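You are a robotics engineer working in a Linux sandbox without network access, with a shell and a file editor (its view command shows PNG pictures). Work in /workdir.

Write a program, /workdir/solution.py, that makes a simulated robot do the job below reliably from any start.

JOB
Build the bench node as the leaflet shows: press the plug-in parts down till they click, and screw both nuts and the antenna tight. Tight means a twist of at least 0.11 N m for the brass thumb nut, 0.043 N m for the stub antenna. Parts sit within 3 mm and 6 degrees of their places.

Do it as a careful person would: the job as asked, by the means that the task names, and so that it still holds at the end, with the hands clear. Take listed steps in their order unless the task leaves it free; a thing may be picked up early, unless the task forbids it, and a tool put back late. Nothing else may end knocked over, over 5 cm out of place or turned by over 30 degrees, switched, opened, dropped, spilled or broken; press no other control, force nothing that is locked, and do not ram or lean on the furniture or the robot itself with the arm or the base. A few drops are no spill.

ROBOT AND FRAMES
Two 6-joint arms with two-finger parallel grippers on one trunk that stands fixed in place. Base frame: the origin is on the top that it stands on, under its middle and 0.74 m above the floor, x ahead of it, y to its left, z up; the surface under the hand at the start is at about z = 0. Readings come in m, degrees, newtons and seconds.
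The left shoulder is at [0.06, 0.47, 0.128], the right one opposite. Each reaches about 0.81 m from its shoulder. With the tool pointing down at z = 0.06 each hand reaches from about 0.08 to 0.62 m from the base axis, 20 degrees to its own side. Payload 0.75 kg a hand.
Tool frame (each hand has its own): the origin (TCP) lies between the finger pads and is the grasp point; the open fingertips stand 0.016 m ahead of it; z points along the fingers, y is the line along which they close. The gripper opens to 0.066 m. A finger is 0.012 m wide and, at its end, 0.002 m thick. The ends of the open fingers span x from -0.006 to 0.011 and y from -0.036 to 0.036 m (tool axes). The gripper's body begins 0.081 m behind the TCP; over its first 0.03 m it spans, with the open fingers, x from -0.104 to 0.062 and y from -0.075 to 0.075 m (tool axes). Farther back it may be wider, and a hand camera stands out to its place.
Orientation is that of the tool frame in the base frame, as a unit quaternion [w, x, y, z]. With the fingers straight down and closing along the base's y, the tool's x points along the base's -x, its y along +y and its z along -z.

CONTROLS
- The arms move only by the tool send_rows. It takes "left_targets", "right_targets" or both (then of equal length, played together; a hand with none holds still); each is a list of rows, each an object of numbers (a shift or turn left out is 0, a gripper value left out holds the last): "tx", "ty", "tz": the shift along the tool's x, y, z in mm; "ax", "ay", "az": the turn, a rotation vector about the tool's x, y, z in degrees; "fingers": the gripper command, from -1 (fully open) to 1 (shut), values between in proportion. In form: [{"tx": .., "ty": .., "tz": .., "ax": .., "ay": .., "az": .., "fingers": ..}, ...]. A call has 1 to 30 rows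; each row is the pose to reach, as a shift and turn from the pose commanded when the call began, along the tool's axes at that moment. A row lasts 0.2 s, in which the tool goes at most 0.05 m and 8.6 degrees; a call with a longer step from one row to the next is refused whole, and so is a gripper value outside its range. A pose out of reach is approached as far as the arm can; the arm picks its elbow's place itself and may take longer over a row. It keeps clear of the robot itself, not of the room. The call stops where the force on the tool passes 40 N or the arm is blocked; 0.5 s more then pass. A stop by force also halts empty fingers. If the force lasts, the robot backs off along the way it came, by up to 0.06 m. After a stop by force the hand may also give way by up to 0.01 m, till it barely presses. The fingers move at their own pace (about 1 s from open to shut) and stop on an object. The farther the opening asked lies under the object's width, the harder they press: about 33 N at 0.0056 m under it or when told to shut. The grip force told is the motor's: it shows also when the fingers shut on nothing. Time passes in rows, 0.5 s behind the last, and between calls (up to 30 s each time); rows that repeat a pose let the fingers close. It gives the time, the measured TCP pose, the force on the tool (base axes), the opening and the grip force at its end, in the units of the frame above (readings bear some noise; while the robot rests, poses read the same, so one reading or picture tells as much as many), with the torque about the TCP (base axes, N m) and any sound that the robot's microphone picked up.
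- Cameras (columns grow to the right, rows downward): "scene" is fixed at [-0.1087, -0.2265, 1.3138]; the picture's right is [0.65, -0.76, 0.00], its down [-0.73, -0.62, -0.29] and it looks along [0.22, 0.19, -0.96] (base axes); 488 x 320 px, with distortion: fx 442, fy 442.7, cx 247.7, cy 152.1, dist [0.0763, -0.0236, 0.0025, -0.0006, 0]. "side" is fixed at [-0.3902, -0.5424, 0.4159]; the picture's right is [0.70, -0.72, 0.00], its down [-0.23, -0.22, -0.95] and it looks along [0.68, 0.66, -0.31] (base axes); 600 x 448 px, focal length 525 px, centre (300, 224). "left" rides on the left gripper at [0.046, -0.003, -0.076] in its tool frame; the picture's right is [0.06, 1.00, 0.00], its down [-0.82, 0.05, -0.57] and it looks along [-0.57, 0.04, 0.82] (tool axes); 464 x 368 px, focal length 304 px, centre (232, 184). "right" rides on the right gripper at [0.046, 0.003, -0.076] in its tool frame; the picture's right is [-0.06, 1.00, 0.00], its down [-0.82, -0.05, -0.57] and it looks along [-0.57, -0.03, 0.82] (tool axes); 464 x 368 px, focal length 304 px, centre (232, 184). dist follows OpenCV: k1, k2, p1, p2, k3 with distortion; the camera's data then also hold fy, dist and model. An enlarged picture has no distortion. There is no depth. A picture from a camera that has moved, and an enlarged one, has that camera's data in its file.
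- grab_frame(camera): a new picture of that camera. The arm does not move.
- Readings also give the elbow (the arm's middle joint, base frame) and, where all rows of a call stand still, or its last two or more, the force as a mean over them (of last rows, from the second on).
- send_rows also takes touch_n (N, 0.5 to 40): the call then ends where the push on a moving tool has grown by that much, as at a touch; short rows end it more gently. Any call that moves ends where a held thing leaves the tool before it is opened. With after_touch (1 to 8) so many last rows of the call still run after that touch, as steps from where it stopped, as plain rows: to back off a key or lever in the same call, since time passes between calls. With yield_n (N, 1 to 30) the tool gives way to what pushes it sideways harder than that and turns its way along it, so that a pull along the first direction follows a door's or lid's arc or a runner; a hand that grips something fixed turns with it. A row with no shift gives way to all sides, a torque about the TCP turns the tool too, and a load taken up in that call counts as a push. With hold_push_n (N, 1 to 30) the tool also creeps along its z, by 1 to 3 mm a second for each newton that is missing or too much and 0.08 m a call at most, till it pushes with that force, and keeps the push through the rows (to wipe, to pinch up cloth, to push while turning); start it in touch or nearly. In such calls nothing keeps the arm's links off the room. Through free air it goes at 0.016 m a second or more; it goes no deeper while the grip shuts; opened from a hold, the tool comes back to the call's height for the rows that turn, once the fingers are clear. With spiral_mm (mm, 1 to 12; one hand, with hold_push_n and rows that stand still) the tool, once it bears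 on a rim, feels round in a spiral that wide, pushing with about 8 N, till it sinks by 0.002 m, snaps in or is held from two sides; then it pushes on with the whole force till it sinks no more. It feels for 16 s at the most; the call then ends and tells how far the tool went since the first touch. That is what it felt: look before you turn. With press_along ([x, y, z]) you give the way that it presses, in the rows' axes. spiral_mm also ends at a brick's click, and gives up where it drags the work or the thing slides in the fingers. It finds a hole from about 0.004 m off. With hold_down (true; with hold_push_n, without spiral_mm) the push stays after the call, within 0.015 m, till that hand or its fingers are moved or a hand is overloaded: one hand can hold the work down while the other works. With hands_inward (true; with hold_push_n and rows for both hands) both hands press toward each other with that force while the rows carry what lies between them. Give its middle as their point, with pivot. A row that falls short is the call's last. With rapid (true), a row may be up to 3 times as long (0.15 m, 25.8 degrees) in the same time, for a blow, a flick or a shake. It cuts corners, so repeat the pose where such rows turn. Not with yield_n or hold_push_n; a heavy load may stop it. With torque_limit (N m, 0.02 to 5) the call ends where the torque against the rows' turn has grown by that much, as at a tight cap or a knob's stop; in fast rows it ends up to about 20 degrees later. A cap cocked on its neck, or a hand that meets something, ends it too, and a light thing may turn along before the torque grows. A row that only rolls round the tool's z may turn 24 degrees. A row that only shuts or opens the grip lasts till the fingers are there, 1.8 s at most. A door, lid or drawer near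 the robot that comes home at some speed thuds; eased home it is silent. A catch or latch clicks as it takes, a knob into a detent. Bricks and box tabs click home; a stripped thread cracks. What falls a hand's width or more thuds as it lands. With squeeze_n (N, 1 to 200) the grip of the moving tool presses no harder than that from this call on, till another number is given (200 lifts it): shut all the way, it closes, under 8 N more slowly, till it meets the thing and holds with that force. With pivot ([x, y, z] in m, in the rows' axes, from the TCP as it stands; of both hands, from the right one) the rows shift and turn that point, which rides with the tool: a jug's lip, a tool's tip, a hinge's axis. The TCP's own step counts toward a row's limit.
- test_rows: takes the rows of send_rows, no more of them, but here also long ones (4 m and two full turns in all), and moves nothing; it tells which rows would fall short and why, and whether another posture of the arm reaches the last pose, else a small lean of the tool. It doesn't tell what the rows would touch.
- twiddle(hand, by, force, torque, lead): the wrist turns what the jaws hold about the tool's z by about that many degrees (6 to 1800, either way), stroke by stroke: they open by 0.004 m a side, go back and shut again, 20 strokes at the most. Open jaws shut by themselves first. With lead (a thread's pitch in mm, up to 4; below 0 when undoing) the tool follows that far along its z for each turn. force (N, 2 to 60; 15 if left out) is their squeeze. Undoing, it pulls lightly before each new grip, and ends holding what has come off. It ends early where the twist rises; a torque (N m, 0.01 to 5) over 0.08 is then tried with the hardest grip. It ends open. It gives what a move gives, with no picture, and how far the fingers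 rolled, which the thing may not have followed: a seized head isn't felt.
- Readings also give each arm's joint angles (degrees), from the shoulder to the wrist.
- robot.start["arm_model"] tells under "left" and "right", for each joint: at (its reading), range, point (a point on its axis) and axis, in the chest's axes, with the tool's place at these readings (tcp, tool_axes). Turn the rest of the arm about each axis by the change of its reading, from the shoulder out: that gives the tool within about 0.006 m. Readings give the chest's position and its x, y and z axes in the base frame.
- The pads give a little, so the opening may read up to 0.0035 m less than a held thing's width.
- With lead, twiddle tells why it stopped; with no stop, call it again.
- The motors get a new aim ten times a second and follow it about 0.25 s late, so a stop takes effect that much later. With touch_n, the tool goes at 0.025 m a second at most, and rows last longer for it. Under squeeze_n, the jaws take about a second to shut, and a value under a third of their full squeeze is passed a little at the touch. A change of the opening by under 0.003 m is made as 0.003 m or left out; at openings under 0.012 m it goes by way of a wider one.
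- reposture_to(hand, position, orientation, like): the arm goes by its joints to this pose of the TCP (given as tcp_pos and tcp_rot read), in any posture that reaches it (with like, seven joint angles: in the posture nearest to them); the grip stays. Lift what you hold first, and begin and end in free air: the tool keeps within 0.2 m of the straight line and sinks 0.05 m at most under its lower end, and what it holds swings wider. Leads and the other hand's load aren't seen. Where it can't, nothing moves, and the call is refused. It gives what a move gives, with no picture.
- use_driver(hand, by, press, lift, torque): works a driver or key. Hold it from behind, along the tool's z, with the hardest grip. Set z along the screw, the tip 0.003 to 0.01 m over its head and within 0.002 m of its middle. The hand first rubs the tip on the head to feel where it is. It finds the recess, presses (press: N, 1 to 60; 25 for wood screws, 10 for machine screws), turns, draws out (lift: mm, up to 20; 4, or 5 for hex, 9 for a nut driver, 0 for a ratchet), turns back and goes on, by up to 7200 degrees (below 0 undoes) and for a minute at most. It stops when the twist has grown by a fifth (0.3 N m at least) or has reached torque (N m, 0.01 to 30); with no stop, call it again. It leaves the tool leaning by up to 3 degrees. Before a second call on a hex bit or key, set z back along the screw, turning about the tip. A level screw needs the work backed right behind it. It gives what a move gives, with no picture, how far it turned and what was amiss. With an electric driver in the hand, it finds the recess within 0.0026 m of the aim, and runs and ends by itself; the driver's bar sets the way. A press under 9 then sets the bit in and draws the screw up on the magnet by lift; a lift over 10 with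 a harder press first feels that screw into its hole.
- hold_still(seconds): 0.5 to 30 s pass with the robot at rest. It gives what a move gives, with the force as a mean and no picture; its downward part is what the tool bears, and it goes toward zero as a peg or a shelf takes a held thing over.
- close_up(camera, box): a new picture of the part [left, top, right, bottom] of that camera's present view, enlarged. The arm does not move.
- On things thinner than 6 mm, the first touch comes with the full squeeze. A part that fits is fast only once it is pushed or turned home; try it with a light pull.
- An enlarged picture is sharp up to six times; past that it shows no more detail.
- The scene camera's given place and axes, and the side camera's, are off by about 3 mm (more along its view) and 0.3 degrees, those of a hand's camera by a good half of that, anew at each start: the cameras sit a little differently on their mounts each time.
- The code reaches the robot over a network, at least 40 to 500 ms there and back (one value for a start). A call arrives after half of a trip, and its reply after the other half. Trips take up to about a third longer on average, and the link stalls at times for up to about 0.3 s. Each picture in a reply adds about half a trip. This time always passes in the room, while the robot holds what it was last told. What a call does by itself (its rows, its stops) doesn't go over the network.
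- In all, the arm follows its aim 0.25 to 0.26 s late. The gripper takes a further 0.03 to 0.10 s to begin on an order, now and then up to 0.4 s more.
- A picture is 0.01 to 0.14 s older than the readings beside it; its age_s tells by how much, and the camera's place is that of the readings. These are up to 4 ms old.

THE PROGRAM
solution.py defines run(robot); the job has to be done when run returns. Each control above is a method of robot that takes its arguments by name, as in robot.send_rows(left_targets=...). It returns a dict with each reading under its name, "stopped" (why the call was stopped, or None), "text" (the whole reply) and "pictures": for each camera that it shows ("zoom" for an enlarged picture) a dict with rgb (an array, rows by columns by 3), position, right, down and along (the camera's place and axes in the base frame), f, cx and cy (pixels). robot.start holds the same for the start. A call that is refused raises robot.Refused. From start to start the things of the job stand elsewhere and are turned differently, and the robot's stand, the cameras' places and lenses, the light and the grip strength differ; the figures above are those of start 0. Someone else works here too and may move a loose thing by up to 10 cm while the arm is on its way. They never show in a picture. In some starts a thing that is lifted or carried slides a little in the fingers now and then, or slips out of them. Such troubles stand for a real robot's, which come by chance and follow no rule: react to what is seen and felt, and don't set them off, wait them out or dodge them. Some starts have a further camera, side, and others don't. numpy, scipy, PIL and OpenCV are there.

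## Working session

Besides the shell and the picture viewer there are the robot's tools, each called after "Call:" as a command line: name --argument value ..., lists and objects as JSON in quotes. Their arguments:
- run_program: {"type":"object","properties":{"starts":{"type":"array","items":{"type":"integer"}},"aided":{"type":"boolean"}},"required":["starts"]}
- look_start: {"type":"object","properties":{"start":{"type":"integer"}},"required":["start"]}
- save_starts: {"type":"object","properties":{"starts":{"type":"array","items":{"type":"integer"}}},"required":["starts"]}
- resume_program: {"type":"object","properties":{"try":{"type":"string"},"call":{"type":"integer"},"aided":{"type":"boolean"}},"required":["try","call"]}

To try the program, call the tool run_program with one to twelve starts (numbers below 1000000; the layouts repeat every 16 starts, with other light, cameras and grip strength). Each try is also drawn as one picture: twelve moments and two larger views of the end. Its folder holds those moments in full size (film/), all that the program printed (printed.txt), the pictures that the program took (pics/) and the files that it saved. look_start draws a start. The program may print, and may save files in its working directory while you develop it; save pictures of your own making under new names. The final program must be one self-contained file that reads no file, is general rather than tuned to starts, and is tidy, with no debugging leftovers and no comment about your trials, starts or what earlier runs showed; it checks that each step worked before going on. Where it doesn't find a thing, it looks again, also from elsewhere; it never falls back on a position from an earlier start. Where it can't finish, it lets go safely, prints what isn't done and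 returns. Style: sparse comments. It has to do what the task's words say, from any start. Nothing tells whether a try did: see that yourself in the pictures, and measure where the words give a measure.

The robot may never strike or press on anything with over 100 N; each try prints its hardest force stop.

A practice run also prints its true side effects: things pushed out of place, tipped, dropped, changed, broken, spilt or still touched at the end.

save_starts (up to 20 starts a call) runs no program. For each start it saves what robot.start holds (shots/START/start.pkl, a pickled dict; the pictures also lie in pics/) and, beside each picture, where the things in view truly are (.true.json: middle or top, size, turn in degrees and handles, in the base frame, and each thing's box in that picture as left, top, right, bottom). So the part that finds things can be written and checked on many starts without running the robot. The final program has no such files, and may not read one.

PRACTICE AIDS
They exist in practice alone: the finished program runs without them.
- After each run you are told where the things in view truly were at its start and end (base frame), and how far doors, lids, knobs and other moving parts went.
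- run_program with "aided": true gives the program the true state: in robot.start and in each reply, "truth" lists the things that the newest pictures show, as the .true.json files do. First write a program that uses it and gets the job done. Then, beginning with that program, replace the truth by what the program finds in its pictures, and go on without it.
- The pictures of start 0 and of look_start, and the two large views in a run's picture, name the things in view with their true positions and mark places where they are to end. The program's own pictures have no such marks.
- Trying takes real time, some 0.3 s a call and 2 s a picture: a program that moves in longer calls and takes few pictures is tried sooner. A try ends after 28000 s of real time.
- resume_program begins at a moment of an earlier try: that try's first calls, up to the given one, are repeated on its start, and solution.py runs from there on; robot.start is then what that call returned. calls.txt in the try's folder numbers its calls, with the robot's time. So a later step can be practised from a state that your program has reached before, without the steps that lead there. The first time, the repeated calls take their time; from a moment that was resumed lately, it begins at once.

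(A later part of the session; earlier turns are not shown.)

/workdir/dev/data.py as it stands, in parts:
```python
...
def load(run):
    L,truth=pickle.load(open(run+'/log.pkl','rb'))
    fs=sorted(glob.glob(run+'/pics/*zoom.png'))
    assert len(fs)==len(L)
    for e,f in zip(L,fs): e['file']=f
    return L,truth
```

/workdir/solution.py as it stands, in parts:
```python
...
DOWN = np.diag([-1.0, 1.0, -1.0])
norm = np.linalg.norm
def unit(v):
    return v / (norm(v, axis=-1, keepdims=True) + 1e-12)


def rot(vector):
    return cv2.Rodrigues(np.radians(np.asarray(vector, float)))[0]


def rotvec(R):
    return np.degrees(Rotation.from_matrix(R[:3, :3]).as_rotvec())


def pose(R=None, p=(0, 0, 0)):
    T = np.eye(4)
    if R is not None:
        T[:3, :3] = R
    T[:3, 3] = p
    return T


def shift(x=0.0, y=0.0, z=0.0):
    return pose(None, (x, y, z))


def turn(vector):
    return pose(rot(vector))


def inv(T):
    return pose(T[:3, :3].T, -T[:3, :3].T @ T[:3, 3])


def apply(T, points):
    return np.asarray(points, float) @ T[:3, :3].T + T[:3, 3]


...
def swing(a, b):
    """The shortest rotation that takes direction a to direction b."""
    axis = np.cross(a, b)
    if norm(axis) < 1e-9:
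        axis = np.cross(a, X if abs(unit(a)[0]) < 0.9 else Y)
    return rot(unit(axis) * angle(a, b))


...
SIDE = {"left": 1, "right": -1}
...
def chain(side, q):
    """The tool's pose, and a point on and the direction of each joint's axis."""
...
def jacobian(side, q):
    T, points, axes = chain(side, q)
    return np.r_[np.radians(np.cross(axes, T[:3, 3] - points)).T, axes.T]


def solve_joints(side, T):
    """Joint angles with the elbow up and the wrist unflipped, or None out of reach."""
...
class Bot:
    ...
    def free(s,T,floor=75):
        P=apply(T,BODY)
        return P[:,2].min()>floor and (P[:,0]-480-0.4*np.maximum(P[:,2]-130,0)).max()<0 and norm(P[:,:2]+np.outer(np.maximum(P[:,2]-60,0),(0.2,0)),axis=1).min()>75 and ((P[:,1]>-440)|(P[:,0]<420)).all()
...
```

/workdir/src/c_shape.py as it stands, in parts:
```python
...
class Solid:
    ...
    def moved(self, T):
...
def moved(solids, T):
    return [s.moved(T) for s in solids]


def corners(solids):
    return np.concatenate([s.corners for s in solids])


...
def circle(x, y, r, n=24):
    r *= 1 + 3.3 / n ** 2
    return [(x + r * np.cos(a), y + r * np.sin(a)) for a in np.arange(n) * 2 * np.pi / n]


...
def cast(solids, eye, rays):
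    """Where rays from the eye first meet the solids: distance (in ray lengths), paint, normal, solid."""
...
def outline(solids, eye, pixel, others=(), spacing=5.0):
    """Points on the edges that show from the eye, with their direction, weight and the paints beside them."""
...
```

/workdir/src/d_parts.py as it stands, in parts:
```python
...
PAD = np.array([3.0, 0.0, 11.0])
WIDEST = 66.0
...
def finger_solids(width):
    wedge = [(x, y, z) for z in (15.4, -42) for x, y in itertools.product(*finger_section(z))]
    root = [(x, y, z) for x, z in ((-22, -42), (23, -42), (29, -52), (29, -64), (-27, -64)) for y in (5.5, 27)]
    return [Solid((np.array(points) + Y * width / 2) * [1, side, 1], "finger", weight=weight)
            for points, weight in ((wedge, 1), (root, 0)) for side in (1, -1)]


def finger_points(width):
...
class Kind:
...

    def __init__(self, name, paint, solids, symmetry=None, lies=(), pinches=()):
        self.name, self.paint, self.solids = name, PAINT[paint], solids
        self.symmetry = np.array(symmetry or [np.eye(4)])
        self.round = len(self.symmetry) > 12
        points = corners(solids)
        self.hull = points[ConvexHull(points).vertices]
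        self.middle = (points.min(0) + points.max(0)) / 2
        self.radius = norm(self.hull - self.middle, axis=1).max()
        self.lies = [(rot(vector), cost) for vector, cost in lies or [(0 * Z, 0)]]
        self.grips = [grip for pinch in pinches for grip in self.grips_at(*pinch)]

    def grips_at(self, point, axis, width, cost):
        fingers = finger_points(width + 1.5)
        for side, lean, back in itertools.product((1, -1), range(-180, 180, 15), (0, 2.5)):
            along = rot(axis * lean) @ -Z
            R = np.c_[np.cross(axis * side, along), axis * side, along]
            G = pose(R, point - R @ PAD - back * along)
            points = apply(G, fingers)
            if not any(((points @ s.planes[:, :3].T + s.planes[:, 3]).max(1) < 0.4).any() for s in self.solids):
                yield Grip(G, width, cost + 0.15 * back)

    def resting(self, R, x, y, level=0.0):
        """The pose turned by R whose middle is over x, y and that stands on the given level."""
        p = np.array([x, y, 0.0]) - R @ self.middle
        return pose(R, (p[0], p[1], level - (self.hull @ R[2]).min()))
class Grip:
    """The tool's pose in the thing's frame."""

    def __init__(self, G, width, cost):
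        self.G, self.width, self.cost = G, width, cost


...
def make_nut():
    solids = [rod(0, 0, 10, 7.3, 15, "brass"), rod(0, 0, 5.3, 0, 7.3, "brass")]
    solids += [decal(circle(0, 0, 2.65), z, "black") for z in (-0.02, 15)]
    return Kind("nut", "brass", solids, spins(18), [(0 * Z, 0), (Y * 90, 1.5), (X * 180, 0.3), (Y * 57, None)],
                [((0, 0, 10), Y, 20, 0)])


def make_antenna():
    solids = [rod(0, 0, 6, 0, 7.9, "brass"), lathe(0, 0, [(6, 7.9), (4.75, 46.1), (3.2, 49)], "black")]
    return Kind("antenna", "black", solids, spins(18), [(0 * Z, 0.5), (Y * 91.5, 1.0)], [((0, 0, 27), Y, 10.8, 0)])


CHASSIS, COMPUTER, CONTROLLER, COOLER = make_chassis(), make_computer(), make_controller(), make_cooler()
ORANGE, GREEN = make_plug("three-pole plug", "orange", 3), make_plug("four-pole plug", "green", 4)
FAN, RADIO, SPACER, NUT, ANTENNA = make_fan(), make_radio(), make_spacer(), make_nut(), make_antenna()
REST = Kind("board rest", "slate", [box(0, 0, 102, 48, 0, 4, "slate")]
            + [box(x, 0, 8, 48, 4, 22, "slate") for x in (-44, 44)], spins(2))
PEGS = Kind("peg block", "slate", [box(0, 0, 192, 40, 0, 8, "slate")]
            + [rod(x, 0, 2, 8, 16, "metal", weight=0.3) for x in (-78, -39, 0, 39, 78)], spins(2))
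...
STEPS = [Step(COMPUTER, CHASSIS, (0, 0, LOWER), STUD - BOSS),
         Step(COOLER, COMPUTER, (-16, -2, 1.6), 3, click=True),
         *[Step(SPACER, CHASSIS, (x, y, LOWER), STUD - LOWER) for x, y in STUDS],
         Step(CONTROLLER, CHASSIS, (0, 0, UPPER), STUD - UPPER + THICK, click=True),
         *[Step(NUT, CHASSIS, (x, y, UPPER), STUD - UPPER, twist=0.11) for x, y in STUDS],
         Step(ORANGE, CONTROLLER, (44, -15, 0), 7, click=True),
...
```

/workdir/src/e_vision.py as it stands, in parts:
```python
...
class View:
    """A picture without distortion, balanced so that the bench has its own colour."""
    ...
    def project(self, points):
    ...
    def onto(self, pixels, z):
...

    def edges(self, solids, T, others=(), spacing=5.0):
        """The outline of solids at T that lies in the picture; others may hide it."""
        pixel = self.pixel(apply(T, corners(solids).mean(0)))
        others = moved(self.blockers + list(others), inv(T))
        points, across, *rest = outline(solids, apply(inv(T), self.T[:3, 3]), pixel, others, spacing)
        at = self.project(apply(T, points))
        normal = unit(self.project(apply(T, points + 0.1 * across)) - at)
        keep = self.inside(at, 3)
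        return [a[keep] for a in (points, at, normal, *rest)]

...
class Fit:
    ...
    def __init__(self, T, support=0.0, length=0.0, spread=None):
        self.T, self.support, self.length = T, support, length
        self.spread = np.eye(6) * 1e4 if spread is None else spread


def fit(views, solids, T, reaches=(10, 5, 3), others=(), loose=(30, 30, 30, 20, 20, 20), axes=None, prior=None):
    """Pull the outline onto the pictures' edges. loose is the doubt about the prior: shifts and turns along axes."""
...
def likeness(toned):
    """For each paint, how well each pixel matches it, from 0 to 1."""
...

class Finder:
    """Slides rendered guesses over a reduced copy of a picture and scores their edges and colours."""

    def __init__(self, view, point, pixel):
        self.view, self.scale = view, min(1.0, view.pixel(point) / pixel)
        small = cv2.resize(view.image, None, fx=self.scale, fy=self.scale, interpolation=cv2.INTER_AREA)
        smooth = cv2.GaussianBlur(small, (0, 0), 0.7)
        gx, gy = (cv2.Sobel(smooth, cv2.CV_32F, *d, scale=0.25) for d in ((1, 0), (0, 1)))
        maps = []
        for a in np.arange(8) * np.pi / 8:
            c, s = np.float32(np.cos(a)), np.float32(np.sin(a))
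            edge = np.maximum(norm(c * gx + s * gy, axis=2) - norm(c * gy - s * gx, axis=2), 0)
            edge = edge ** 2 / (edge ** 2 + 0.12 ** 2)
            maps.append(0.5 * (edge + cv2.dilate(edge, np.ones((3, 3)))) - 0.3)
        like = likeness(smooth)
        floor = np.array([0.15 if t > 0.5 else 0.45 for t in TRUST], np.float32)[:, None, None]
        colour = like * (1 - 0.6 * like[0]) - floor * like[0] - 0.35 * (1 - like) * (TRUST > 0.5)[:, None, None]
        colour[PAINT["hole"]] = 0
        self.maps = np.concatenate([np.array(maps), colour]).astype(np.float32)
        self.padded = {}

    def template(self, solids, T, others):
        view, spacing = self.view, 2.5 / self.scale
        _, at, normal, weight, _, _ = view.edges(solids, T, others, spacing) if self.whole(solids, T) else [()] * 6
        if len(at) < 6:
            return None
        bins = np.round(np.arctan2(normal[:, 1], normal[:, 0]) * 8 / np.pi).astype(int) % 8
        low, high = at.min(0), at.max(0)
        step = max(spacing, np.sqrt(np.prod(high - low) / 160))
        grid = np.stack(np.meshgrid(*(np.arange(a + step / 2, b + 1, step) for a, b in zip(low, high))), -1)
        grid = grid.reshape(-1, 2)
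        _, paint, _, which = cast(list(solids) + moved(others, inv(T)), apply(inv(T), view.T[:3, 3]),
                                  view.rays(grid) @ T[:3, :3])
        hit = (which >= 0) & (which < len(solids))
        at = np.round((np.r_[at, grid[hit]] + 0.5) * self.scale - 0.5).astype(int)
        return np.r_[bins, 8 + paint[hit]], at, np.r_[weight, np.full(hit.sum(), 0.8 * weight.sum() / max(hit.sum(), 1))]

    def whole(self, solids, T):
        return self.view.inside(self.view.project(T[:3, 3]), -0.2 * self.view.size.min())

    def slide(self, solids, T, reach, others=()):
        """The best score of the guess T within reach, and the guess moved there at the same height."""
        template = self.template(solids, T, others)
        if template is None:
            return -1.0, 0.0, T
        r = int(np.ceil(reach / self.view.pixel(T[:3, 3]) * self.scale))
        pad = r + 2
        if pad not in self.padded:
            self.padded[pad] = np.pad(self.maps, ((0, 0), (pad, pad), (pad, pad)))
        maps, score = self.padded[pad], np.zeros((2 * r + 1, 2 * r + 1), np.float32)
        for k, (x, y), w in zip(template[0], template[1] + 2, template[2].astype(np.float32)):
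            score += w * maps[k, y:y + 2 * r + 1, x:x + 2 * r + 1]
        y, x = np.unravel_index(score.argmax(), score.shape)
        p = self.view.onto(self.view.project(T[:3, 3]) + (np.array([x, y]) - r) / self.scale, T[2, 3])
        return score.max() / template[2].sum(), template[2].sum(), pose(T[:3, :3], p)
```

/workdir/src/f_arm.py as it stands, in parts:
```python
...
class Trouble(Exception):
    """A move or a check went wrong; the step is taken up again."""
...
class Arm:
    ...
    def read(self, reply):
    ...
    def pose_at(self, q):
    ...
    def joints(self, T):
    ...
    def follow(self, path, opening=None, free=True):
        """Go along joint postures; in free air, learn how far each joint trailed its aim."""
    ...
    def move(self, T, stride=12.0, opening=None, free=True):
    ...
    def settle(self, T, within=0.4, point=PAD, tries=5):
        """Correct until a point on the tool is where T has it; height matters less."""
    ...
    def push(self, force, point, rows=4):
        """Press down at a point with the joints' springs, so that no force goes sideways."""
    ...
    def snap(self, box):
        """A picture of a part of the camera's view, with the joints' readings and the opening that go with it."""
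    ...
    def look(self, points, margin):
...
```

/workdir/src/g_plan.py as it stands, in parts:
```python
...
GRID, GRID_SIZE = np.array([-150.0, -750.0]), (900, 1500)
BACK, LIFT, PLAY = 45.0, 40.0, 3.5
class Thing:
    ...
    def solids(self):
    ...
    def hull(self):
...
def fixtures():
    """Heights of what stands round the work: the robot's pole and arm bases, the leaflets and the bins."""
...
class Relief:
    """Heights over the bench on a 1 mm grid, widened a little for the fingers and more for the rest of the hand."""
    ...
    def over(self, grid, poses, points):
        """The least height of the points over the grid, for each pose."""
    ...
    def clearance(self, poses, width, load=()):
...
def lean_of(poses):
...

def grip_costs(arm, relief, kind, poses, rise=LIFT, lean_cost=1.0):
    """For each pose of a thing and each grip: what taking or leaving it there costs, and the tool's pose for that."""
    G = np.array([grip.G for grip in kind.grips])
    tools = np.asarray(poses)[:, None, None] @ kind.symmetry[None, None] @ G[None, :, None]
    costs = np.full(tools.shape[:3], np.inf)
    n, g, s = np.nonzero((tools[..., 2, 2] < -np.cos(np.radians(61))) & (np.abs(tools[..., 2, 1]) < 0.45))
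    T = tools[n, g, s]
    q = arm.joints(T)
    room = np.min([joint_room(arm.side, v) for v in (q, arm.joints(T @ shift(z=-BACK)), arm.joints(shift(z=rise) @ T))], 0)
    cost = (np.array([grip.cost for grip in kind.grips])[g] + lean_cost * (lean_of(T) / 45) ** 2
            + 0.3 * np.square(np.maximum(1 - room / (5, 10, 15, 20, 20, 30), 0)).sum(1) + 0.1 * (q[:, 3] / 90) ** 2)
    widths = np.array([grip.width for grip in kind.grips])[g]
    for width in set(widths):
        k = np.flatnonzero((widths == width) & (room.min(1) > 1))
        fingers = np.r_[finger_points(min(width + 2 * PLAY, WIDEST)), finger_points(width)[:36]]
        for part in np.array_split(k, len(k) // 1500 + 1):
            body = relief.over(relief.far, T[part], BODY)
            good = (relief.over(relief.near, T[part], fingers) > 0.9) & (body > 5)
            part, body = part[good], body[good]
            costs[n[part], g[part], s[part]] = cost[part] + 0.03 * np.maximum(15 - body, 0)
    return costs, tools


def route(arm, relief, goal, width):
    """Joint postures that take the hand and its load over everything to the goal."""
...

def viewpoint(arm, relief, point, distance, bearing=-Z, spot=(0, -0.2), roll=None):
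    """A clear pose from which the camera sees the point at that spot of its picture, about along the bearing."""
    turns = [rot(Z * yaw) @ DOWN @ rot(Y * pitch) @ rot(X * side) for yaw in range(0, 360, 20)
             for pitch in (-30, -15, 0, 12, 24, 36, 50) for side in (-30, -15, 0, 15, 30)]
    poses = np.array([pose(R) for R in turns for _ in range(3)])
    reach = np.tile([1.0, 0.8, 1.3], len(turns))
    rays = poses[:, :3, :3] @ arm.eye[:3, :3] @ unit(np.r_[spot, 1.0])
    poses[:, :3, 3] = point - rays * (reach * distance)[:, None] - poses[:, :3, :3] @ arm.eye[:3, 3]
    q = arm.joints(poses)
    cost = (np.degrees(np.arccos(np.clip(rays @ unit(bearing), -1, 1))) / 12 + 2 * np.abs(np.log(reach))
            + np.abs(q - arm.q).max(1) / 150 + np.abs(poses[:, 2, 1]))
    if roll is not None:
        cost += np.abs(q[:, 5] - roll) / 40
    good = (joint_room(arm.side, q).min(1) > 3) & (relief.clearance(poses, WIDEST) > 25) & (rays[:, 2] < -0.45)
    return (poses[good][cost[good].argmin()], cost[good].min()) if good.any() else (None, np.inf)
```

```bash
cd /workdir; python3 - <<'E'
s=open('src/e_vision.py').read()
s=s.replace('''        _, paint, _, which = cast(list(solids) + moved(others, inv(T)), apply(inv(T), view.T[:3, 3]),
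                                  view.rays(grid) @ T[:3, :3])''','''        _, paint, _, which = cast(list(solids) + moved(others, inv(T)), apply(inv(T), view.T[:3, 3]),
                                  view.rays(grid) @ T[:3, :3])''')
s=s.replace('''    def edges(self, solids, T, others=(), spacing=5.0):''','''    def free(self, scale=1.0):
        """1 where the fingers don't hide the scene."""
        mask = np.ones(np.round(self.size[::-1] * scale).astype(int), np.float32)
        for solid in self.blockers:
            polygon = cv2.convexHull(np.round(self.project(solid.corners) * scale).astype(np.int32))
            cv2.fillConvexPoly(mask, polygon, 0.0)
        return cv2.erode(mask, np.ones((5, 5)))

    def edges(self, solids, T, others=(), spacing=5.0, blocked=True):''')
s=s.replace("others = moved(self.blockers + list(others), inv(T))","others = moved(self.blockers * blocked + list(others), inv(T))")
i=s.index('class Finder:')
s=s[:i]+'''class Finder:
    """Slides rendered guesses over a reduced cut of a picture and scores their edges and colours."""

    def __init__(self, view, point, radius, reach, pixel):
        self.view, self.scale = view, min(1.0, view.pixel(point) / pixel)
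        self.reach = int(np.ceil(reach / view.pixel(point) * self.scale))
        half = int(1.5 * radius / view.pixel(point) * self.scale) + self.reach + 4
        self.corner = np.round((view.project(point) + 0.5) * self.scale).astype(int) - half
        small = cv2.resize(view.image, None, fx=self.scale, fy=self.scale, interpolation=cv2.INTER_AREA)
        cut = np.c_[np.eye(2), -self.corner]
        smooth = cv2.GaussianBlur(cv2.warpAffine(small, cut, (2 * half, 2 * half), borderMode=cv2.BORDER_REPLICATE), (0, 0), 0.7)
        gx, gy = (cv2.Sobel(smooth, cv2.CV_32F, *d, scale=0.25) for d in ((1, 0), (0, 1)))
        maps = []
        for a in np.arange(8) * np.pi / 8:
            c, s = np.float32(np.cos(a)), np.float32(np.sin(a))
            edge = np.maximum(norm(c * gx + s * gy, axis=2) - norm(c * gy - s * gx, axis=2), 0)
            edge = edge ** 2 / (edge ** 2 + 0.12 ** 2)
            maps.append(0.5 * (edge + cv2.dilate(edge, np.ones((3, 3)))) - 0.3)
        like = likeness(smooth)
        floor = np.array([0.15 if t > 0.5 else 0.45 for t in TRUST], np.float32)[:, None, None]
        colour = like * (1 - 0.6 * like[0]) - floor * like[0] - 0.35 * (1 - like) * (TRUST > 0.5)[:, None, None]
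        colour[PAINT["hole"]] = 0
        self.maps = (np.concatenate([np.array(maps), colour]) * cv2.warpAffine(view.free(self.scale), cut, (2 * half, 2 * half)))
        self.maps = self.maps.astype(np.float32)

    def template(self, solids, T):
        view, spacing = self.view, 2.5 / self.scale
        eye, pixel = apply(inv(T), view.T[:3, 3]), view.pixel(T[:3, 3])
        points, across, weight, _, _ = outline(solids, eye, pixel, (), spacing)
        at = view.project(apply(T, points))
        normal = view.project(apply(T, points + 0.1 * across)) - at
        bins = np.round(np.arctan2(normal[:, 1], normal[:, 0]) * 8 / np.pi).astype(int) % 8
        low, high = at.min(0), at.max(0)
        step = max(spacing * 0.7, np.sqrt(np.prod(high - low) / 200))
        grid = np.stack(np.meshgrid(*(np.arange(a + step / 2, b + 1, step) for a, b in zip(low, high))), -1).reshape(-1, 2)
        _, paint, _, which = cast(solids, eye, view.rays(grid) @ T[:3, :3])
        hit = which >= 0
        at = np.round((np.r_[at, grid[hit]] + 0.5) * self.scale - 0.5).astype(int) - self.corner - self.reach
        weight = np.r_[weight, np.full(hit.sum(), 0.8 * weight.sum() / max(hit.sum(), 1))]
        return np.r_[bins, 8 + paint[hit]], np.clip(at, 0, self.maps.shape[1] - 2 * self.reach - 1), weight / weight.sum()

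    def slide(self, solids, T):
        """The best score of the guess T within reach, and the guess moved there at the same height."""
        layers, at, weight = self.template(solids, T)
        windows = np.lib.stride_tricks.sliding_window_view(self.maps, (2 * self.reach + 1,) * 2, (1, 2))
        score = np.tensordot(weight.astype(np.float32), windows[layers, at[:, 1], at[:, 0]], 1)
        y, x = np.unravel_index(score.argmax(), score.shape)
        middle = apply(T, corners(solids).mean(0))
        there = self.view.onto(self.view.project(middle) + (np.array([x, y]) - self.reach) / self.scale, middle[2])
        return score.max(), shift(*(there - middle)) @ T


def refine(views, kind, T, doubt, loose, others=(), axes=None, prior=None):
    """Fit a pose that may be off by about doubt (mm). Turns are about the thing's middle."""
    first = np.clip(doubt / min(view.pixel(T[:3, 3]) for view in views), 3.5, 30)
    reaches = np.r_[np.geomspace(first, 3, 2 + int(first > 7) + int(first > 15)), 3]
    centre = shift(*kind.middle)
    result = fit(views, moved(kind.solids, inv(centre)), T @ centre, reaches, others, loose, axes,
                 None if prior is None else prior @ centre)
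    result.T = result.T @ inv(centre)
    return result


def search(view, kind, guesses, reach, loose, others=(), tries=3):
    """The best fit among the guesses, each slid within reach; its merit joins colours and edges."""
    pixel = np.clip(kind.radius / 28, 0.5, 1.8)
    finder = Finder(view, apply(guesses[0], kind.middle), kind.radius, reach, pixel)
    scored = sorted((finder.slide(kind.solids, T) for T in guesses), key=lambda entry: -entry[0])
    fits = []
    for score, T in scored[:tries]:
        if not fits or score > scored[0][0] - 0.1:
            fits.append(refine([view], kind, T, 2.5 * pixel, loose, others))
            fits[-1].score = score
    return max(fits, key=lambda f: f.score + f.support)


'''
s=s.replace("self.T, self.support, self.length = T, support, length","self.T, self.support, self.length, self.score = T, support, length, 0.0")
open('src/e_vision.py','w').write(s)

s=open('src/d_parts.py').read()
s=s.replace("def __init__(self, name, paint, solids, symmetry=None, lies=(), pinches=()):","def __init__(self, name, paint, solids, symmetry=None, lies=(), pinches=(), pad=PAD):")
s=s.replace("self.name, self.paint, self.solids = name, PAINT[paint], solids","self.name, self.paint, self.solids, self.pad = name, PAINT[paint], solids, pad")
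s=s.replace("point - R @ PAD - back","point - R @ self.pad - back")
s=s.replace("[((0, 0, 10), Y, 20, 0)])\n\n\ndef make_antenna","[((0, 0, 10), Y, 20, 0)], PAD * Z)\n\n\ndef make_antenna")
s=s.replace("(Y * 91.5, 1.0)], [((0, 0, 27), Y, 10.8, 0)])","(Y * 91.5, 1.0)],\n                [((0, 0, 27), Y, 10.8, 0)], PAD * Z)")
s=s.replace("yield Grip(G, width, cost + 0.15 * back)","yield Grip(G, np.array(point, float), width, cost + 0.15 * back)")
s=s.replace('''    def __init__(self, G, width, cost):
        self.G, self.width, self.cost = G, width, cost''','''    def __init__(self, G, point, width, cost):
        self.G, self.point, self.width, self.cost = G, point, width, cost''')
open('src/d_parts.py','w').write(s)

s=open('src/g_plan.py').read()
s=s.replace("def grip_costs(arm, relief, kind, poses, rise=LIFT, lean_cost=1.0):","def grip_costs(arm, relief, kind, poses, rise=LIFT, lean_cost=1.0, play=PLAY):")
s=s.replace("finger_points(min(width + 2 * PLAY, WIDEST))","finger_points(min(width + 2 * play, WIDEST))")
i=s.index('def viewpoint(')
s=s[:i]+'''ATTITUDES = np.array([turn(Z * yaw) @ pose(DOWN) @ turn(Y * pitch) @ turn(X * side) for yaw in range(0, 360, 20)
                      for pitch in (-30, -15, 0, 12, 24, 36, 50) for side in (-30, -15, 0, 15, 30)])


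def viewpoints(arm, relief, point, distances, spot=(0, -0.2)):
    """Clear poses from which the camera has the point at that spot of its picture, with the lines of sight."""
    poses = np.repeat(ATTITUDES, len(distances), 0)
    rays = poses[:, :3, :3] @ arm.eye[:3, :3] @ unit(np.r_[spot, 1.0])
    sights = rays * np.tile(distances, len(ATTITUDES))[:, None]
    poses[:, :3, 3] = point - sights - poses[:, :3, :3] @ arm.eye[:3, 3]
    good = np.flatnonzero((arm.room(poses) > 3) & (rays[:, 2] < -0.5))
    good = good[relief.clearance(poses[good], WIDEST) > 25]
    return poses[good], sights[good]


def best_viewpoint(arm, relief, point, distance, bearing=-Z):
    poses, sights = viewpoints(arm, relief, point, distance * np.array([0.8, 1, 1.3, 1.7]))
    if not len(poses):
        return None, np.inf
    cost = (np.degrees(np.arccos(np.clip(unit(sights) @ unit(bearing), -1, 1))) / 12 + np.abs(poses[:, 2, 1])
            + 3 * np.abs(np.log(norm(sights, axis=1) / distance)) + np.abs(arm.joints(poses) - arm.q).max(1) / 80)
    return poses[cost.argmin()], cost.min()


def free_spots(relief, anchors, radius):
    """Near each anchor, the place with the most bare bench round it."""
    room = cv2.distanceTransform((relief.heights[::5, ::5] < 0.5).astype(np.uint8), cv2.DIST_L2, 5) * 5
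    places = np.stack(np.indices(room.shape), -1) * 5.0 + GRID
    merit = np.where(room > radius + 10, np.minimum(room, radius + 55), -np.inf)
    return [places[np.unravel_index((merit - 0.35 * norm(places - a, axis=-1)).argmax(), room.shape)] for a in anchors]


def stages(relief, kind):
    """Poses in which a thing may be put down to be taken anew, with their costs."""
    anchors = [(240, 0), (310, 0), (270, -120), (270, 120), (300, -260), (300, 260)]
    found = []
    for x, y in {tuple(spot) for spot in free_spots(relief, np.array(anchors), kind.radius)}:
        for R, cost in kind.lies:
            for yaw in (0,) if kind.round and abs(R[2, 2]) > 0.99 else range(0, 360, 30):
                if cost is not None:
                    found.append((kind.resting(rot(Z * yaw) @ R, x, y), cost))
    return np.array([T for T, _ in found]), np.array([cost for _, cost in found])


class Carry:
    """An arm takes a thing with the tool at first and leaves it with the tool at last."""

    def __init__(self, arm, grip, first, last, final):
        self.arm, self.grip, self.first, self.last, self.final = arm, grip, first, last, final


def plan_carry(arms, relief, thing, finish, shunned):
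    """The first carry of the cheapest way to the goal. finish holds each arm's costs and tool poses there."""
    kind, hop = thing.kind, 1.2
    start = [grip_costs(arm, relief, kind, [thing.T]) for arm in arms]
    for arm, tool in shunned:
        costs, tools = start[arms.index(arm)]
        costs += 2.0 * ((tools[..., :3, :3] * tool[:3, :3]).sum((-1, -2)) > 2.9)
    take = np.array([costs[0].min(1) for costs, _ in start])
    leave = np.array([costs.min((0, 2)) for costs, _ in finish])
    direct = leave
    if (take + leave).min() > hop + 0.5:
        poses, extra = stages(relief, kind)
        staged = [grip_costs(arm, relief, kind, poses) for arm in arms]
        stage = np.stack([costs.min(2) for costs, _ in staged], 1)
        extra = extra + hop + norm(poses[:, :2, 3] - thing.T[:2, 3], axis=1) / 1000
        for _ in range(4):
            onward = stage + ((stage + leave).min((1, 2)) + extra)[:, None, None]
            leave = np.minimum(direct, onward.min(0))
    if not np.isfinite((take + leave).min()):
        raise Trouble("no grip takes the " + kind.name + " to its place")
    a, g = np.unravel_index((take + leave).argmin(), take.shape)
    first = start[a][1][0, g, start[a][0][0, g].argmin()]
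    final = direct[a, g] <= leave[a, g]
    costs, tools = finish[a] if final else staged[a]
    n = costs[:, g].min(1).argmin() if final else onward[:, a, g].argmin()
    note("plan", kind.name, arms[a].side, "final", final, "cost", take[a, g], leave[a, g], "lean", lean_of(first), lean_of(tools[n, g, costs[n, g].argmin()]), "w", kind.grips[g].width)  #D
    return Carry(arms[a], kind.grips[g], first, tools[n, g, costs[n, g].argmin()], final)


'''
open('src/g_plan.py','w').write(s)
E
cat > src/h_sight.py <<'E'
# ---------------------------------------------------------------- calibration

OFFSET_DOUBT = np.array([1.5, 1.0, 1.0, 4.0, 4.0, 4.0])


def calibrate_eye(arm, shots):
    """Find the camera's true place on the hand from the fingertips in its pictures."""
    views = [View(picture, arm.mount, arm.bench) for picture, _, _ in shots]
    tip = shift(z=15)
    fingers = moved(finger_solids(shots[0][2]), inv(tip))
    found = fit(views, fingers, tip, (24, 16, 10, 6, 4, 3, 3), loose=(2, 2, 3, 0.2, 0.2, 0.2))
    note("eye", arm.side, found.support, found.T[:3, 3] - tip[:3, 3], rotvec(found.T))  #D
    if found.support > 0.4:
        arm.eye = tip @ inv(found.T) @ arm.mount


def adjust_offsets(arms, sightings, board):
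    """Joint offsets and a level pose of the board's middle that agree best with all sightings of it."""
    stiff = np.diag(1 / np.r_[OFFSET_DOUBT, OFFSET_DOUBT, 1e3, 1e3, 1e3] ** 2)
    slack = np.diag(np.square([0.6, 0.6, 0.6, 0.15, 0.15, 0.15]))
    for width in (1e5, 1e4, 300, 40, 15, 15):
        H, misfits = stiff.copy(), []
        g = -stiff @ np.r_[arms[0].offsets, arms[1].offsets, 0, 0, 0]
        for arm, q, seen, spread in sightings:
            T = arm.pose_at(q) @ arm.eye @ seen
            miss = np.r_[board[:3, 3] - T[:3, 3], rotvec(board @ inv(T))]
            J, k = np.zeros((6, 15)), 6 * arms.index(arm)
            J[:, k:k + 6], J[:, 12:] = jacobian(arm.side, q + arm.offsets, T[:3, 3]), -np.eye(6)[:, [0, 1, 5]]
            W = np.linalg.inv(spread + slack)
            misfits.append(miss @ W @ miss)
            W /= 1 + misfits[-1] / width
            H, g = H + J.T @ W @ J, g + J.T @ W @ miss
        step = np.linalg.solve(H, g)
        for k, arm in enumerate(arms):
            arm.offsets = arm.offsets + step[6 * k:6 * k + 6]
        board = shift(*step[12:14]) @ board @ turn(Z * step[14])
    return board, np.array(misfits)


E
cat > src/i_job.py <<'E'
# ---------------------------------------------------------------- the job

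ON_BENCH, ON_SEAT = (6, 6, 1.5, 0.7, 0.7, 8), (1.5, 1.5, 1.0, 0.3, 0.3, 0.7)


class Job:
    def __init__(self, robot):
        self.robot = robot
        self.arms = [Arm(robot, "right"), Arm(robot, "left")]
        self.ground = fixtures()
        self.things = [Thing(kind) for kind in [CHASSIS, REST, REST, PEGS] + [step.kind for step in STEPS]]
        self.working = None

    def the(self, kind):
        return next(thing for thing in self.things if thing.kind is kind)

    def standing(self, *but):
        held = [arm.load for arm in self.arms]
        return [thing for thing in self.things if thing.T is not None and thing not in but and thing not in held]

    def relief(self, *but):
        return Relief(self.ground, self.standing(*but))

    def round_about(self, thing):
        """Solids that may hide parts of the thing."""
        near = [t for t in self.standing(thing) if norm(t.middle - thing.middle) < t.kind.radius + thing.kind.radius + 15]
        held = [moved(a.load.kind.solids, a.pose @ a.hold) for a in self.arms if a.load and a.load is not thing]
        return sum([t.solids() for t in near] + held, [])

    # ------------------------------------------------------------ moving about

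    def park(self, arm):
        home = pose(rot(Z * -20 * SIDE[arm.side]) @ DOWN, (300, 440 * SIDE[arm.side], 200))
        arm.follow(route(arm, self.relief(), home, WIDEST), WIDEST)

    def travel(self, arm, T, opening=None):
        if self.working is not arm:
            self.park(self.arms[self.arms[0] is arm])
            self.working = arm
        arm.follow(route(arm, self.relief(), T, max(arm.width, opening or 0)), opening)

    def calibrate(self):
        board, sightings, centre = self.the(COMPUTER), [], shift(*COMPUTER.middle)
        for arm in self.arms:
            shots, own = [], []
            for n in range(9):
                poses, sights = viewpoints(arm, self.relief(), board.middle, np.array([230, 330, 440]))
                q = arm.joints(poses)
                novelty = np.min([norm((q - seen) * (1.5, 2, 1.5, 1, 1.3, 0.5), axis=1) for seen in own], 0) if own else 0
                self.travel(arm, poses[(novelty - 0.15 * np.abs(q - arm.q).max(1) + 80 * -unit(sights)[:, 2]).argmax()], WIDEST)
                if n == 0:
                    calibrate_eye(arm, [arm.snap((95, 40, 369, 257))])
                view = arm.look(board.hull(), 45 if n < 2 else 14)
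                found = search(view, COMPUTER, [board.T @ turn(Z * a) for a in ((-8, 0, 8) if n < 2 else (0,))],
                               50 if n < 2 else 15, (30, 30, 30, 8, 8, 8))
                found = refine([view], COMPUTER, found.T, 1.5, (30, 30, 30, 8, 8, 8))
                show(view, COMPUTER, found, "cal")  #D
                own.append(arm.q)
                if found.support > 0.55:
                    sightings.append((arm, arm.q, inv(view.T) @ found.T @ centre, found.spread))
                    middle, misfits = adjust_offsets(self.arms, sightings, board.T @ centre)
                    board.T = middle @ inv(centre)
                    note("cal", arm.side, arm.offsets, board.T[:3, 3], misfits)  #D
                if sum(s[0] is arm for s in sightings) >= 6:
                    break

    # ------------------------------------------------------------ looking at things

    def check(self, arm, thing, doubt, loose=ON_BENCH, least=0.5):
        """Look at a thing from where the hand is and correct its pose; tells whether it was there."""
        view = arm.look(thing.hull(), doubt + 3)
        others = self.round_about(thing)
        if doubt > 3:
            found = search(view, thing.kind, [thing.T], doubt, loose, others)
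            found = refine([view], thing.kind, found.T, 1, loose, others, prior=thing.T)
        else:
            found = refine([view], thing.kind, thing.T, doubt, loose, others)
        show(view, thing.kind, found, "check", others, thing.T)  #D
        if found.support > least and found.length > 15:
            thing.T = found.T
        return found.support > least

    def check_hold(self, arm, doubt=1.5):
        thing = arm.load
        view = arm.look(apply(arm.pose @ arm.hold, thing.kind.hull), 4)
        found = refine([view], thing.kind, arm.pose @ arm.hold, doubt, (doubt, 0.3, doubt * 0.6, 0.7, 2 * doubt, 0.7), axes=arm.pose)
        show(view, thing.kind, found, "hold", (), arm.pose @ arm.hold, arm.pose)  #D
        if found.support > 0.45:
            arm.hold = inv(arm.pose) @ found.T
        thing.T = arm.pose @ arm.hold

    # ------------------------------------------------------------ taking and leaving

    def pick(self, thing, carry):
        arm, grip, G = carry.arm, carry.grip, inv(thing.T) @ carry.first
        self.travel(arm, thing.T @ G @ shift(z=-BACK), WIDEST)
        if not self.check(arm, thing, 12):
            raise Trouble("the " + thing.kind.name + " is not where it was")
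        relief = self.relief(thing)
        opening = next((w for w in np.minimum(grip.width + np.array([20, 13]), WIDEST)
                        if relief.over(relief.near, thing.T @ G, finger_points(w + 2)) > 0.5), grip.width + 2 * PLAY)
        arm.move(thing.T @ G @ shift(z=-16), opening=opening)
        self.check(arm, thing, 2)
        arm.settle(thing.T @ G @ shift(z=-16), 1.2)
        arm.move(thing.T @ G, 6)
        arm.settle(thing.T @ G, 0.6, tries=3)
        note("pick miss", arm.miss(thing.T @ G), "force", arm.force)  #D
        arm.fingers(0)
        note("gripped", thing.kind.name, arm.width, grip.width, arm.reply[arm.side + "_gripper_force"], "force", arm.force, "moved", arm.miss(thing.T @ G))  #D
        if abs(arm.width + 1.5 - grip.width) > 4:
            raise Trouble("the fingers missed the " + thing.kind.name)
        hold, point = inv(arm.pose) @ thing.T, apply(G @ inv(grip.G), grip.point)
        at = apply(hold, point)
        R = swing(hold[:3, :3] @ G[:3, 1], Y) @ hold[:3, :3]
        arm.load, arm.hold, arm.symmetry = thing, pose(R, at * (1, 0, 1) - R @ point), G @ inv(grip.G)
        arm.move(shift(z=LIFT) @ arm.pose, 8)
        self.check_hold(arm)

    def let_go(self, arm, play):
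        thing, width = arm.load, arm.width + 2 + 2 * play
        thing.T = arm.pose @ arm.hold
        arm.fingers(min(width, WIDEST))
        arm.load = None
        arm.move(arm.pose @ shift(z=-BACK), 8)

    def put(self, carry):
        arm, thing = carry.arm, carry.arm.load
        goal = carry.last @ inv(carry.grip.G) @ inv(arm.symmetry)
        self.travel(arm, shift(z=LIFT) @ goal @ inv(arm.hold))
        self.check_hold(arm)
        arm.move(shift(z=6) @ goal @ inv(arm.hold))
        arm.settle(shift(z=5) @ goal @ inv(arm.hold), 1.0)
        for z in (2, 0, -1.5, -3):
            arm.move(shift(z=z) @ goal @ inv(arm.hold), free=False)
            note("put", z, arm.miss(goal @ inv(arm.hold)), arm.force)  #D
            if arm.force[2] > 7:
                break
        self.let_go(arm, PLAY)
        thing.T = goal
        arm.fingers(WIDEST)
        self.check(arm, thing, 8)

    def seat(self, step, carry):
        arm, thing, base = carry.arm, carry.arm.load, self.the(step.base)
        turned = inv(base.T @ step.seat) @ carry.last @ inv(carry.grip.G) @ inv(arm.symmetry)

        def tool(height):
            return base.T @ step.seat @ shift(z=height) @ turned @ inv(arm.hold)

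        def sunk():
            return apply(inv(base.T @ step.seat), apply(arm.pose @ arm.hold @ inv(turned), (0, 0, 0)))

        big = thing.kind.radius > 40
        high = tool(step.depth + 25)
        ways = [high @ shift(x, y) for x, y in ([(-10, 75), (-10, -75), (-10, 60), (-10, -60), (30, 75), (30, -75), (-70, 0)] if big else [(-15, 0), (0, 0)])]
        self.travel(arm, next(T for T in ways if arm.room(T) > 0))
        self.check(arm, base, 4, (4, 4, 2, 0.5, 0.5, 2))
        self.check_hold(arm)
        if big:
            arm.move(tool(step.depth + 25))
        arm.move(tool(step.depth + 6))
        foot = apply(arm.hold @ inv(turned), (-16, -22, 0) if big else (0, 0, 0))
        arm.settle(tool(step.depth + 4), 0.8, foot)
        if not big:
            self.check(arm, base, 1.5, ON_SEAT)
        self.check_hold(arm, 1)
        arm.move(tool(step.depth + 2))
        arm.settle(tool(step.depth + 1.5), 0.35, foot)
        note("hover", sunk() - Z * step.depth, rotvec(arm.pose @ inv(tool(0))), arm.force)  #D
        snapshot(arm, "hover")  #D
        heights = [step.depth - 1, step.depth - 3] + list(np.linspace(step.depth - 3, 0, int(step.depth / 5) + 2)[1:])
        for height in heights:
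            text = arm.move(tool(height), 3, free=False)
            note("down", height, sunk(), arm.force, sounds(text))  #D
            if sunk()[2] > height + 1.8 and arm.force[2] > 8:
                break
        snapshot(arm, "down")  #D
        if step.click:
            for force in (10, 18, 25, 31):
                text = arm.push(force, apply(arm.pose, foot))
                note("push", force, sunk(), arm.force, sounds(text))  #D
                if "click" in text:
                    break
            snapshot(arm, "pushed")  #D
            arm.push(0, apply(arm.pose, foot))
        if step.twist:
            for _ in range(3):
                arm.read(self.robot.twiddle(hand=arm.side, by=1500, torque=step.twist * 1.4, lead=1.0))
                arm.sent = arm.told
                note("twiddle", sunk(), arm.force, sounds(arm.reply["text"]), arm.reply["stopped"])  #D
                snapshot(arm, "twiddled")  #D
                if arm.reply["stopped"]:
                    break
        self.let_go(arm, 2)
        thing.T, thing.seated = base.T @ step.seat @ turned, True
        arm.fingers(WIDEST)
        self.check(arm, thing, 2, (1.5, 1.5, 3, 2, 2, 2))

    def finish_costs(self, step, relief):
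        goal, finish = self.the(step.base).T @ step.seat, []
        for arm in self.arms:
            costs, tools = grip_costs(arm, relief, step.kind, [goal], step.depth + 25, 4.0, 2.0)
            if step.twist:
                costs[lean_of(tools) > 4] = np.inf
            finish.append((costs, tools))
        return finish

    def do(self, step):
        for _ in range(6):
            loose = [thing for thing in self.things if thing.kind is step.kind and not thing.seated]
            thing = loose[0]
            relief = self.relief(thing)
            carry = plan_carry(self.arms, relief, thing, self.finish_costs(step, relief), [])
            self.pick(thing, carry)
            if carry.final:
                return self.seat(step, carry)
            self.put(carry)


E
cat > dev/debug.py <<'E'
import pickle,time,re,os,traceback
np.set_printoptions(precision=2,suppress=True,linewidth=250)
_LOG=open('log.txt','w'); _N=[0]; _S={'calls':0,'time':0,'truth':{}}
os.makedirs('dbg',exist_ok=True)
def note(*a):
    _LOG.write(f"[{_S['calls']} {_S['time']:.0f}s c{time.process_time():.0f}] "+' '.join(f'{x:.2f}' if isinstance(x,(float,np.floating)) else str(x) for x in a)+'\n'); _LOG.flush()
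def sounds(text):
    return ' | '.join(l for l in text.split('\n') if not re.match(r'(time|left_|right_|chest|(left|right) joints allow|stops so far)',l))
def _save(im,tag):
    _N[0]+=1; cv2.imwrite(f'dbg/{_N[0]:03d}_{tag}.jpg',im,[cv2.IMWRITE_JPEG_QUALITY,88]); return _N[0]
def show(view,kind,found,tag,others=(),before=None,axes=None):
    im=np.ascontiguousarray(view.rgb[...,::-1]).astype(np.uint8)
    for u in view.edges(kind.solids,found.T,others,5)[1]: cv2.circle(im,(int(u[0]*16),int(u[1]*16)),10,(255,0,255),-1,cv2.LINE_AA,4)
    cv2.putText(im,f'{found.support:.2f} {found.score:.2f}',(3,360),0,.5,(0,255,255))
    n=_save(im,tag); extra=()
    if before is not None:
        A=np.eye(3) if axes is None else axes[:3,:3].T
        extra=('d',A@(apply(found.T,kind.middle)-apply(before,kind.middle)),A@rotvec(found.T@inv(before)))
    note(f'#{n}',tag,kind.name,'sup',found.support,'len',int(found.length),*extra)
def snapshot(arm,tag):
    _save(np.ascontiguousarray(arm.snap((100,30,364,240))[0]['rgb'][...,::-1]),tag)
class Proxy:
    def __init__(s,r): s.r=r; s.start=r.start; s.Refused=r.Refused; s.keep(r.start)
    def keep(s,r):
        _S['time']=r.get('time',_S['time'])
        for t in r.get('truth',[]) or []: _S['truth'][(t['name'],tuple(t['centre']))]=t
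    def __getattr__(s,n):
        def f(**k):
            r=getattr(s.r,n)(**k); _S['calls']+=1; s.keep(r)
            if n not in('close_up','grab_frame','test_rows') and sounds(r['text']).strip(): note('  reply',n,sounds(r['text']))
            return r
        return f
E
cat > dev/aided.py <<'E'
NAMES={'node chassis':CHASSIS,'computer board':COMPUTER,'controller board':CONTROLLER,'nylon spacer':SPACER,'chip cooler':COOLER,'brass thumb nut':NUT,'four-pole plug':GREEN,'three-pole plug':ORANGE,'radio module':RADIO,'clip-in fan':FAN,'stub antenna':ANTENNA,'board rest':REST,'peg block':PEGS}
def from_truth(job):
    for t in _S['truth'].values():
        k=NAMES.get(t['name']); th=next((x for x in job.things if x.kind is k and x.T is None),None)
        if th is None: continue
        R=rot(Z*t['yaw'])@(rot(X*t['tilt']) if k is CONTROLLER else rot(Y*-90) if t['tilt']>45 else np.eye(3))
        th.T=pose(R,np.array(t['centre'])*1000+0.5*Z-R@k.middle); th.true=th.T.copy()
        if k is COMPUTER: th.T[2,3]=23.6
    note('missing',[x.kind.name for x in job.things if x.T is None])
def run(robot):
    job=Job(Proxy(robot))
    try:
        for a in job.arms: job.park(a)
        job.robot.grab_frame(camera='scene')
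        from_truth(job)
        job.calibrate()
        for th in job.things:
            if th.kind in(ORANGE,GREEN,CONTROLLER,FAN,CHASSIS):
                arm=job.arms[int(th.T[1,3]>0)]; T,_=best_viewpoint(arm,job.relief(),th.middle,230); job.travel(arm,T,WIDEST); v=arm.look(th.hull(),10)
                c=shift(*th.middle); f=search(v,th.kind,[c@turn(Z*a)@inv(c)@th.T for a in range(0,360,10 if th.kind in(ORANGE,GREEN) else 90)],8,ON_BENCH)
                show(v,th.kind,f,'first',(),th.T); th.T=f.T
        for step in STEPS:
            note('=====',step.kind.name); job.do(step)
    except Exception: note(traceback.format_exc())
E
cat > build.py <<'E'
import glob,sys
src=''.join(open(f).read() for f in sorted(glob.glob('/workdir/src/*.py')))
if sys.argv[1:]==['final']:
    src=''.join(l for l in src.splitlines(True) if not l.rstrip().endswith('#D')).rstrip()+'\n'
else:
    src+=''.join(open(f'/workdir/dev/{n}.py').read()+'\n' for n in ['debug']+sys.argv[1:])
open('/workdir/solution.py','w').write(src)
E
python3 build.py aided; cd /tmp; time python3 -c "
exec(open('/workdir/solution.py').read())
print([(k.name,len(k.grips)) for k in NAMES.values()])
q=np.array([20,10,80,30,60,-40.]); print(solve_joints('right',chain('right',q)[0]))"
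```

```text
[('chassis', 23), ('computer board', 96), ('controller board', 35), ('spacer', 96), ('cooler', 192), ('nut', 96), ('four-pole plug', 192), ('three-pole plug', 192), ('radio', 192), ('fan', 192), ('antenna', 96), ('board rest', 0), ('peg block', 0)]
[ 20.  10.  80.  30.  60. -40.]
real	0m0.605s
user	0m0.709s
sys	0m0.033s
```

Call:
run_program --starts '[1]' --aided true

```text
start 1: the program ran to its end; ended at 204 s after 90 calls; force stops 0; side effects: none; picture: runs/010_start1/film.png
truly, at the start (base frame, m): node chassis middle [0.254, -0.097, 0.021], turned 99.0 degrees; computer board middle [0.237, 0.062, 0.031], turned -70.0 degrees; controller board middle [0.11, 0.099, 0.008], turned -74.0 degrees; nylon spacer middle [0.332, 0.217, 0.01], turned -58.0 degrees; nylon spacer middle [0.131, -0.164, 0.01], turned 33.0 degrees; chip cooler middle [0.121, -0.05, 0.008], turned 50.0 degrees; brass thumb nut middle [0.265, -0.236, 0.008], turned 30.0 degrees; brass thumb nut middle [0.174, -0.201, 0.008], turned 111.0 degrees; four-pole plug middle [0.129, -0.12, 0.006], turned -163.0 degrees; three-pole plug middle [0.465, -0.243, 0.006], turned 24.0 degrees; radio module middle [0.169, -0.404, 0.01], turned 99.0 degrees; clip-in fan middle [0.414, 0.038, 0.01], turned -1.0 degrees; stub antenna middle [0.359, -0.26, 0.033], turned 96.0 degrees; board rest middle [0.235, 0.067, 0.011], turned -70.0 degrees; board rest middle [0.335, 0.08, 0.011], turned -90.0 degrees; peg block middle [0.351, -0.182, 0.008], turned -84.0 degrees
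truly, at the end (base frame, m): node chassis middle [0.254, -0.097, 0.021], turned 99.0 degrees; computer board middle [0.245, -0.096, 0.025], turned 98.0 degrees; controller board middle [0.11, 0.099, 0.008], turned -74.0 degrees; nylon spacer middle [0.332, 0.217, 0.01], turned -58.0 degrees; nylon spacer middle [0.131, -0.164, 0.01], turned 33.0 degrees; chip cooler middle [0.178, -0.022, 0.008], turned 50.0 degrees; brass thumb nut middle [0.265, -0.236, 0.008], turned 30.0 degrees; brass thumb nut middle [0.174, -0.201, 0.008], turned 111.0 degrees; four-pole plug middle [0.129, -0.12, 0.006], turned -163.0 degrees; three-pole plug middle [0.465, -0.243, 0.006], turned 24.0 degrees; radio module middle [0.169, -0.404, 0.01], turned 99.0 degrees; clip-in fan middle [0.414, 0.038, 0.01], turned -1.0 degrees; stub antenna middle [0.359, -0.26, 0.033], turned 96.0 degrees; board rest middle [0.235, 0.067, 0.011], turned -70.0 degrees; knurled nut middle [0.235, 0.444, 0.019], turned 90.0 degrees; knurled nut middle [0.235, 0.396, 0.019], turned 90.0 degrees
```

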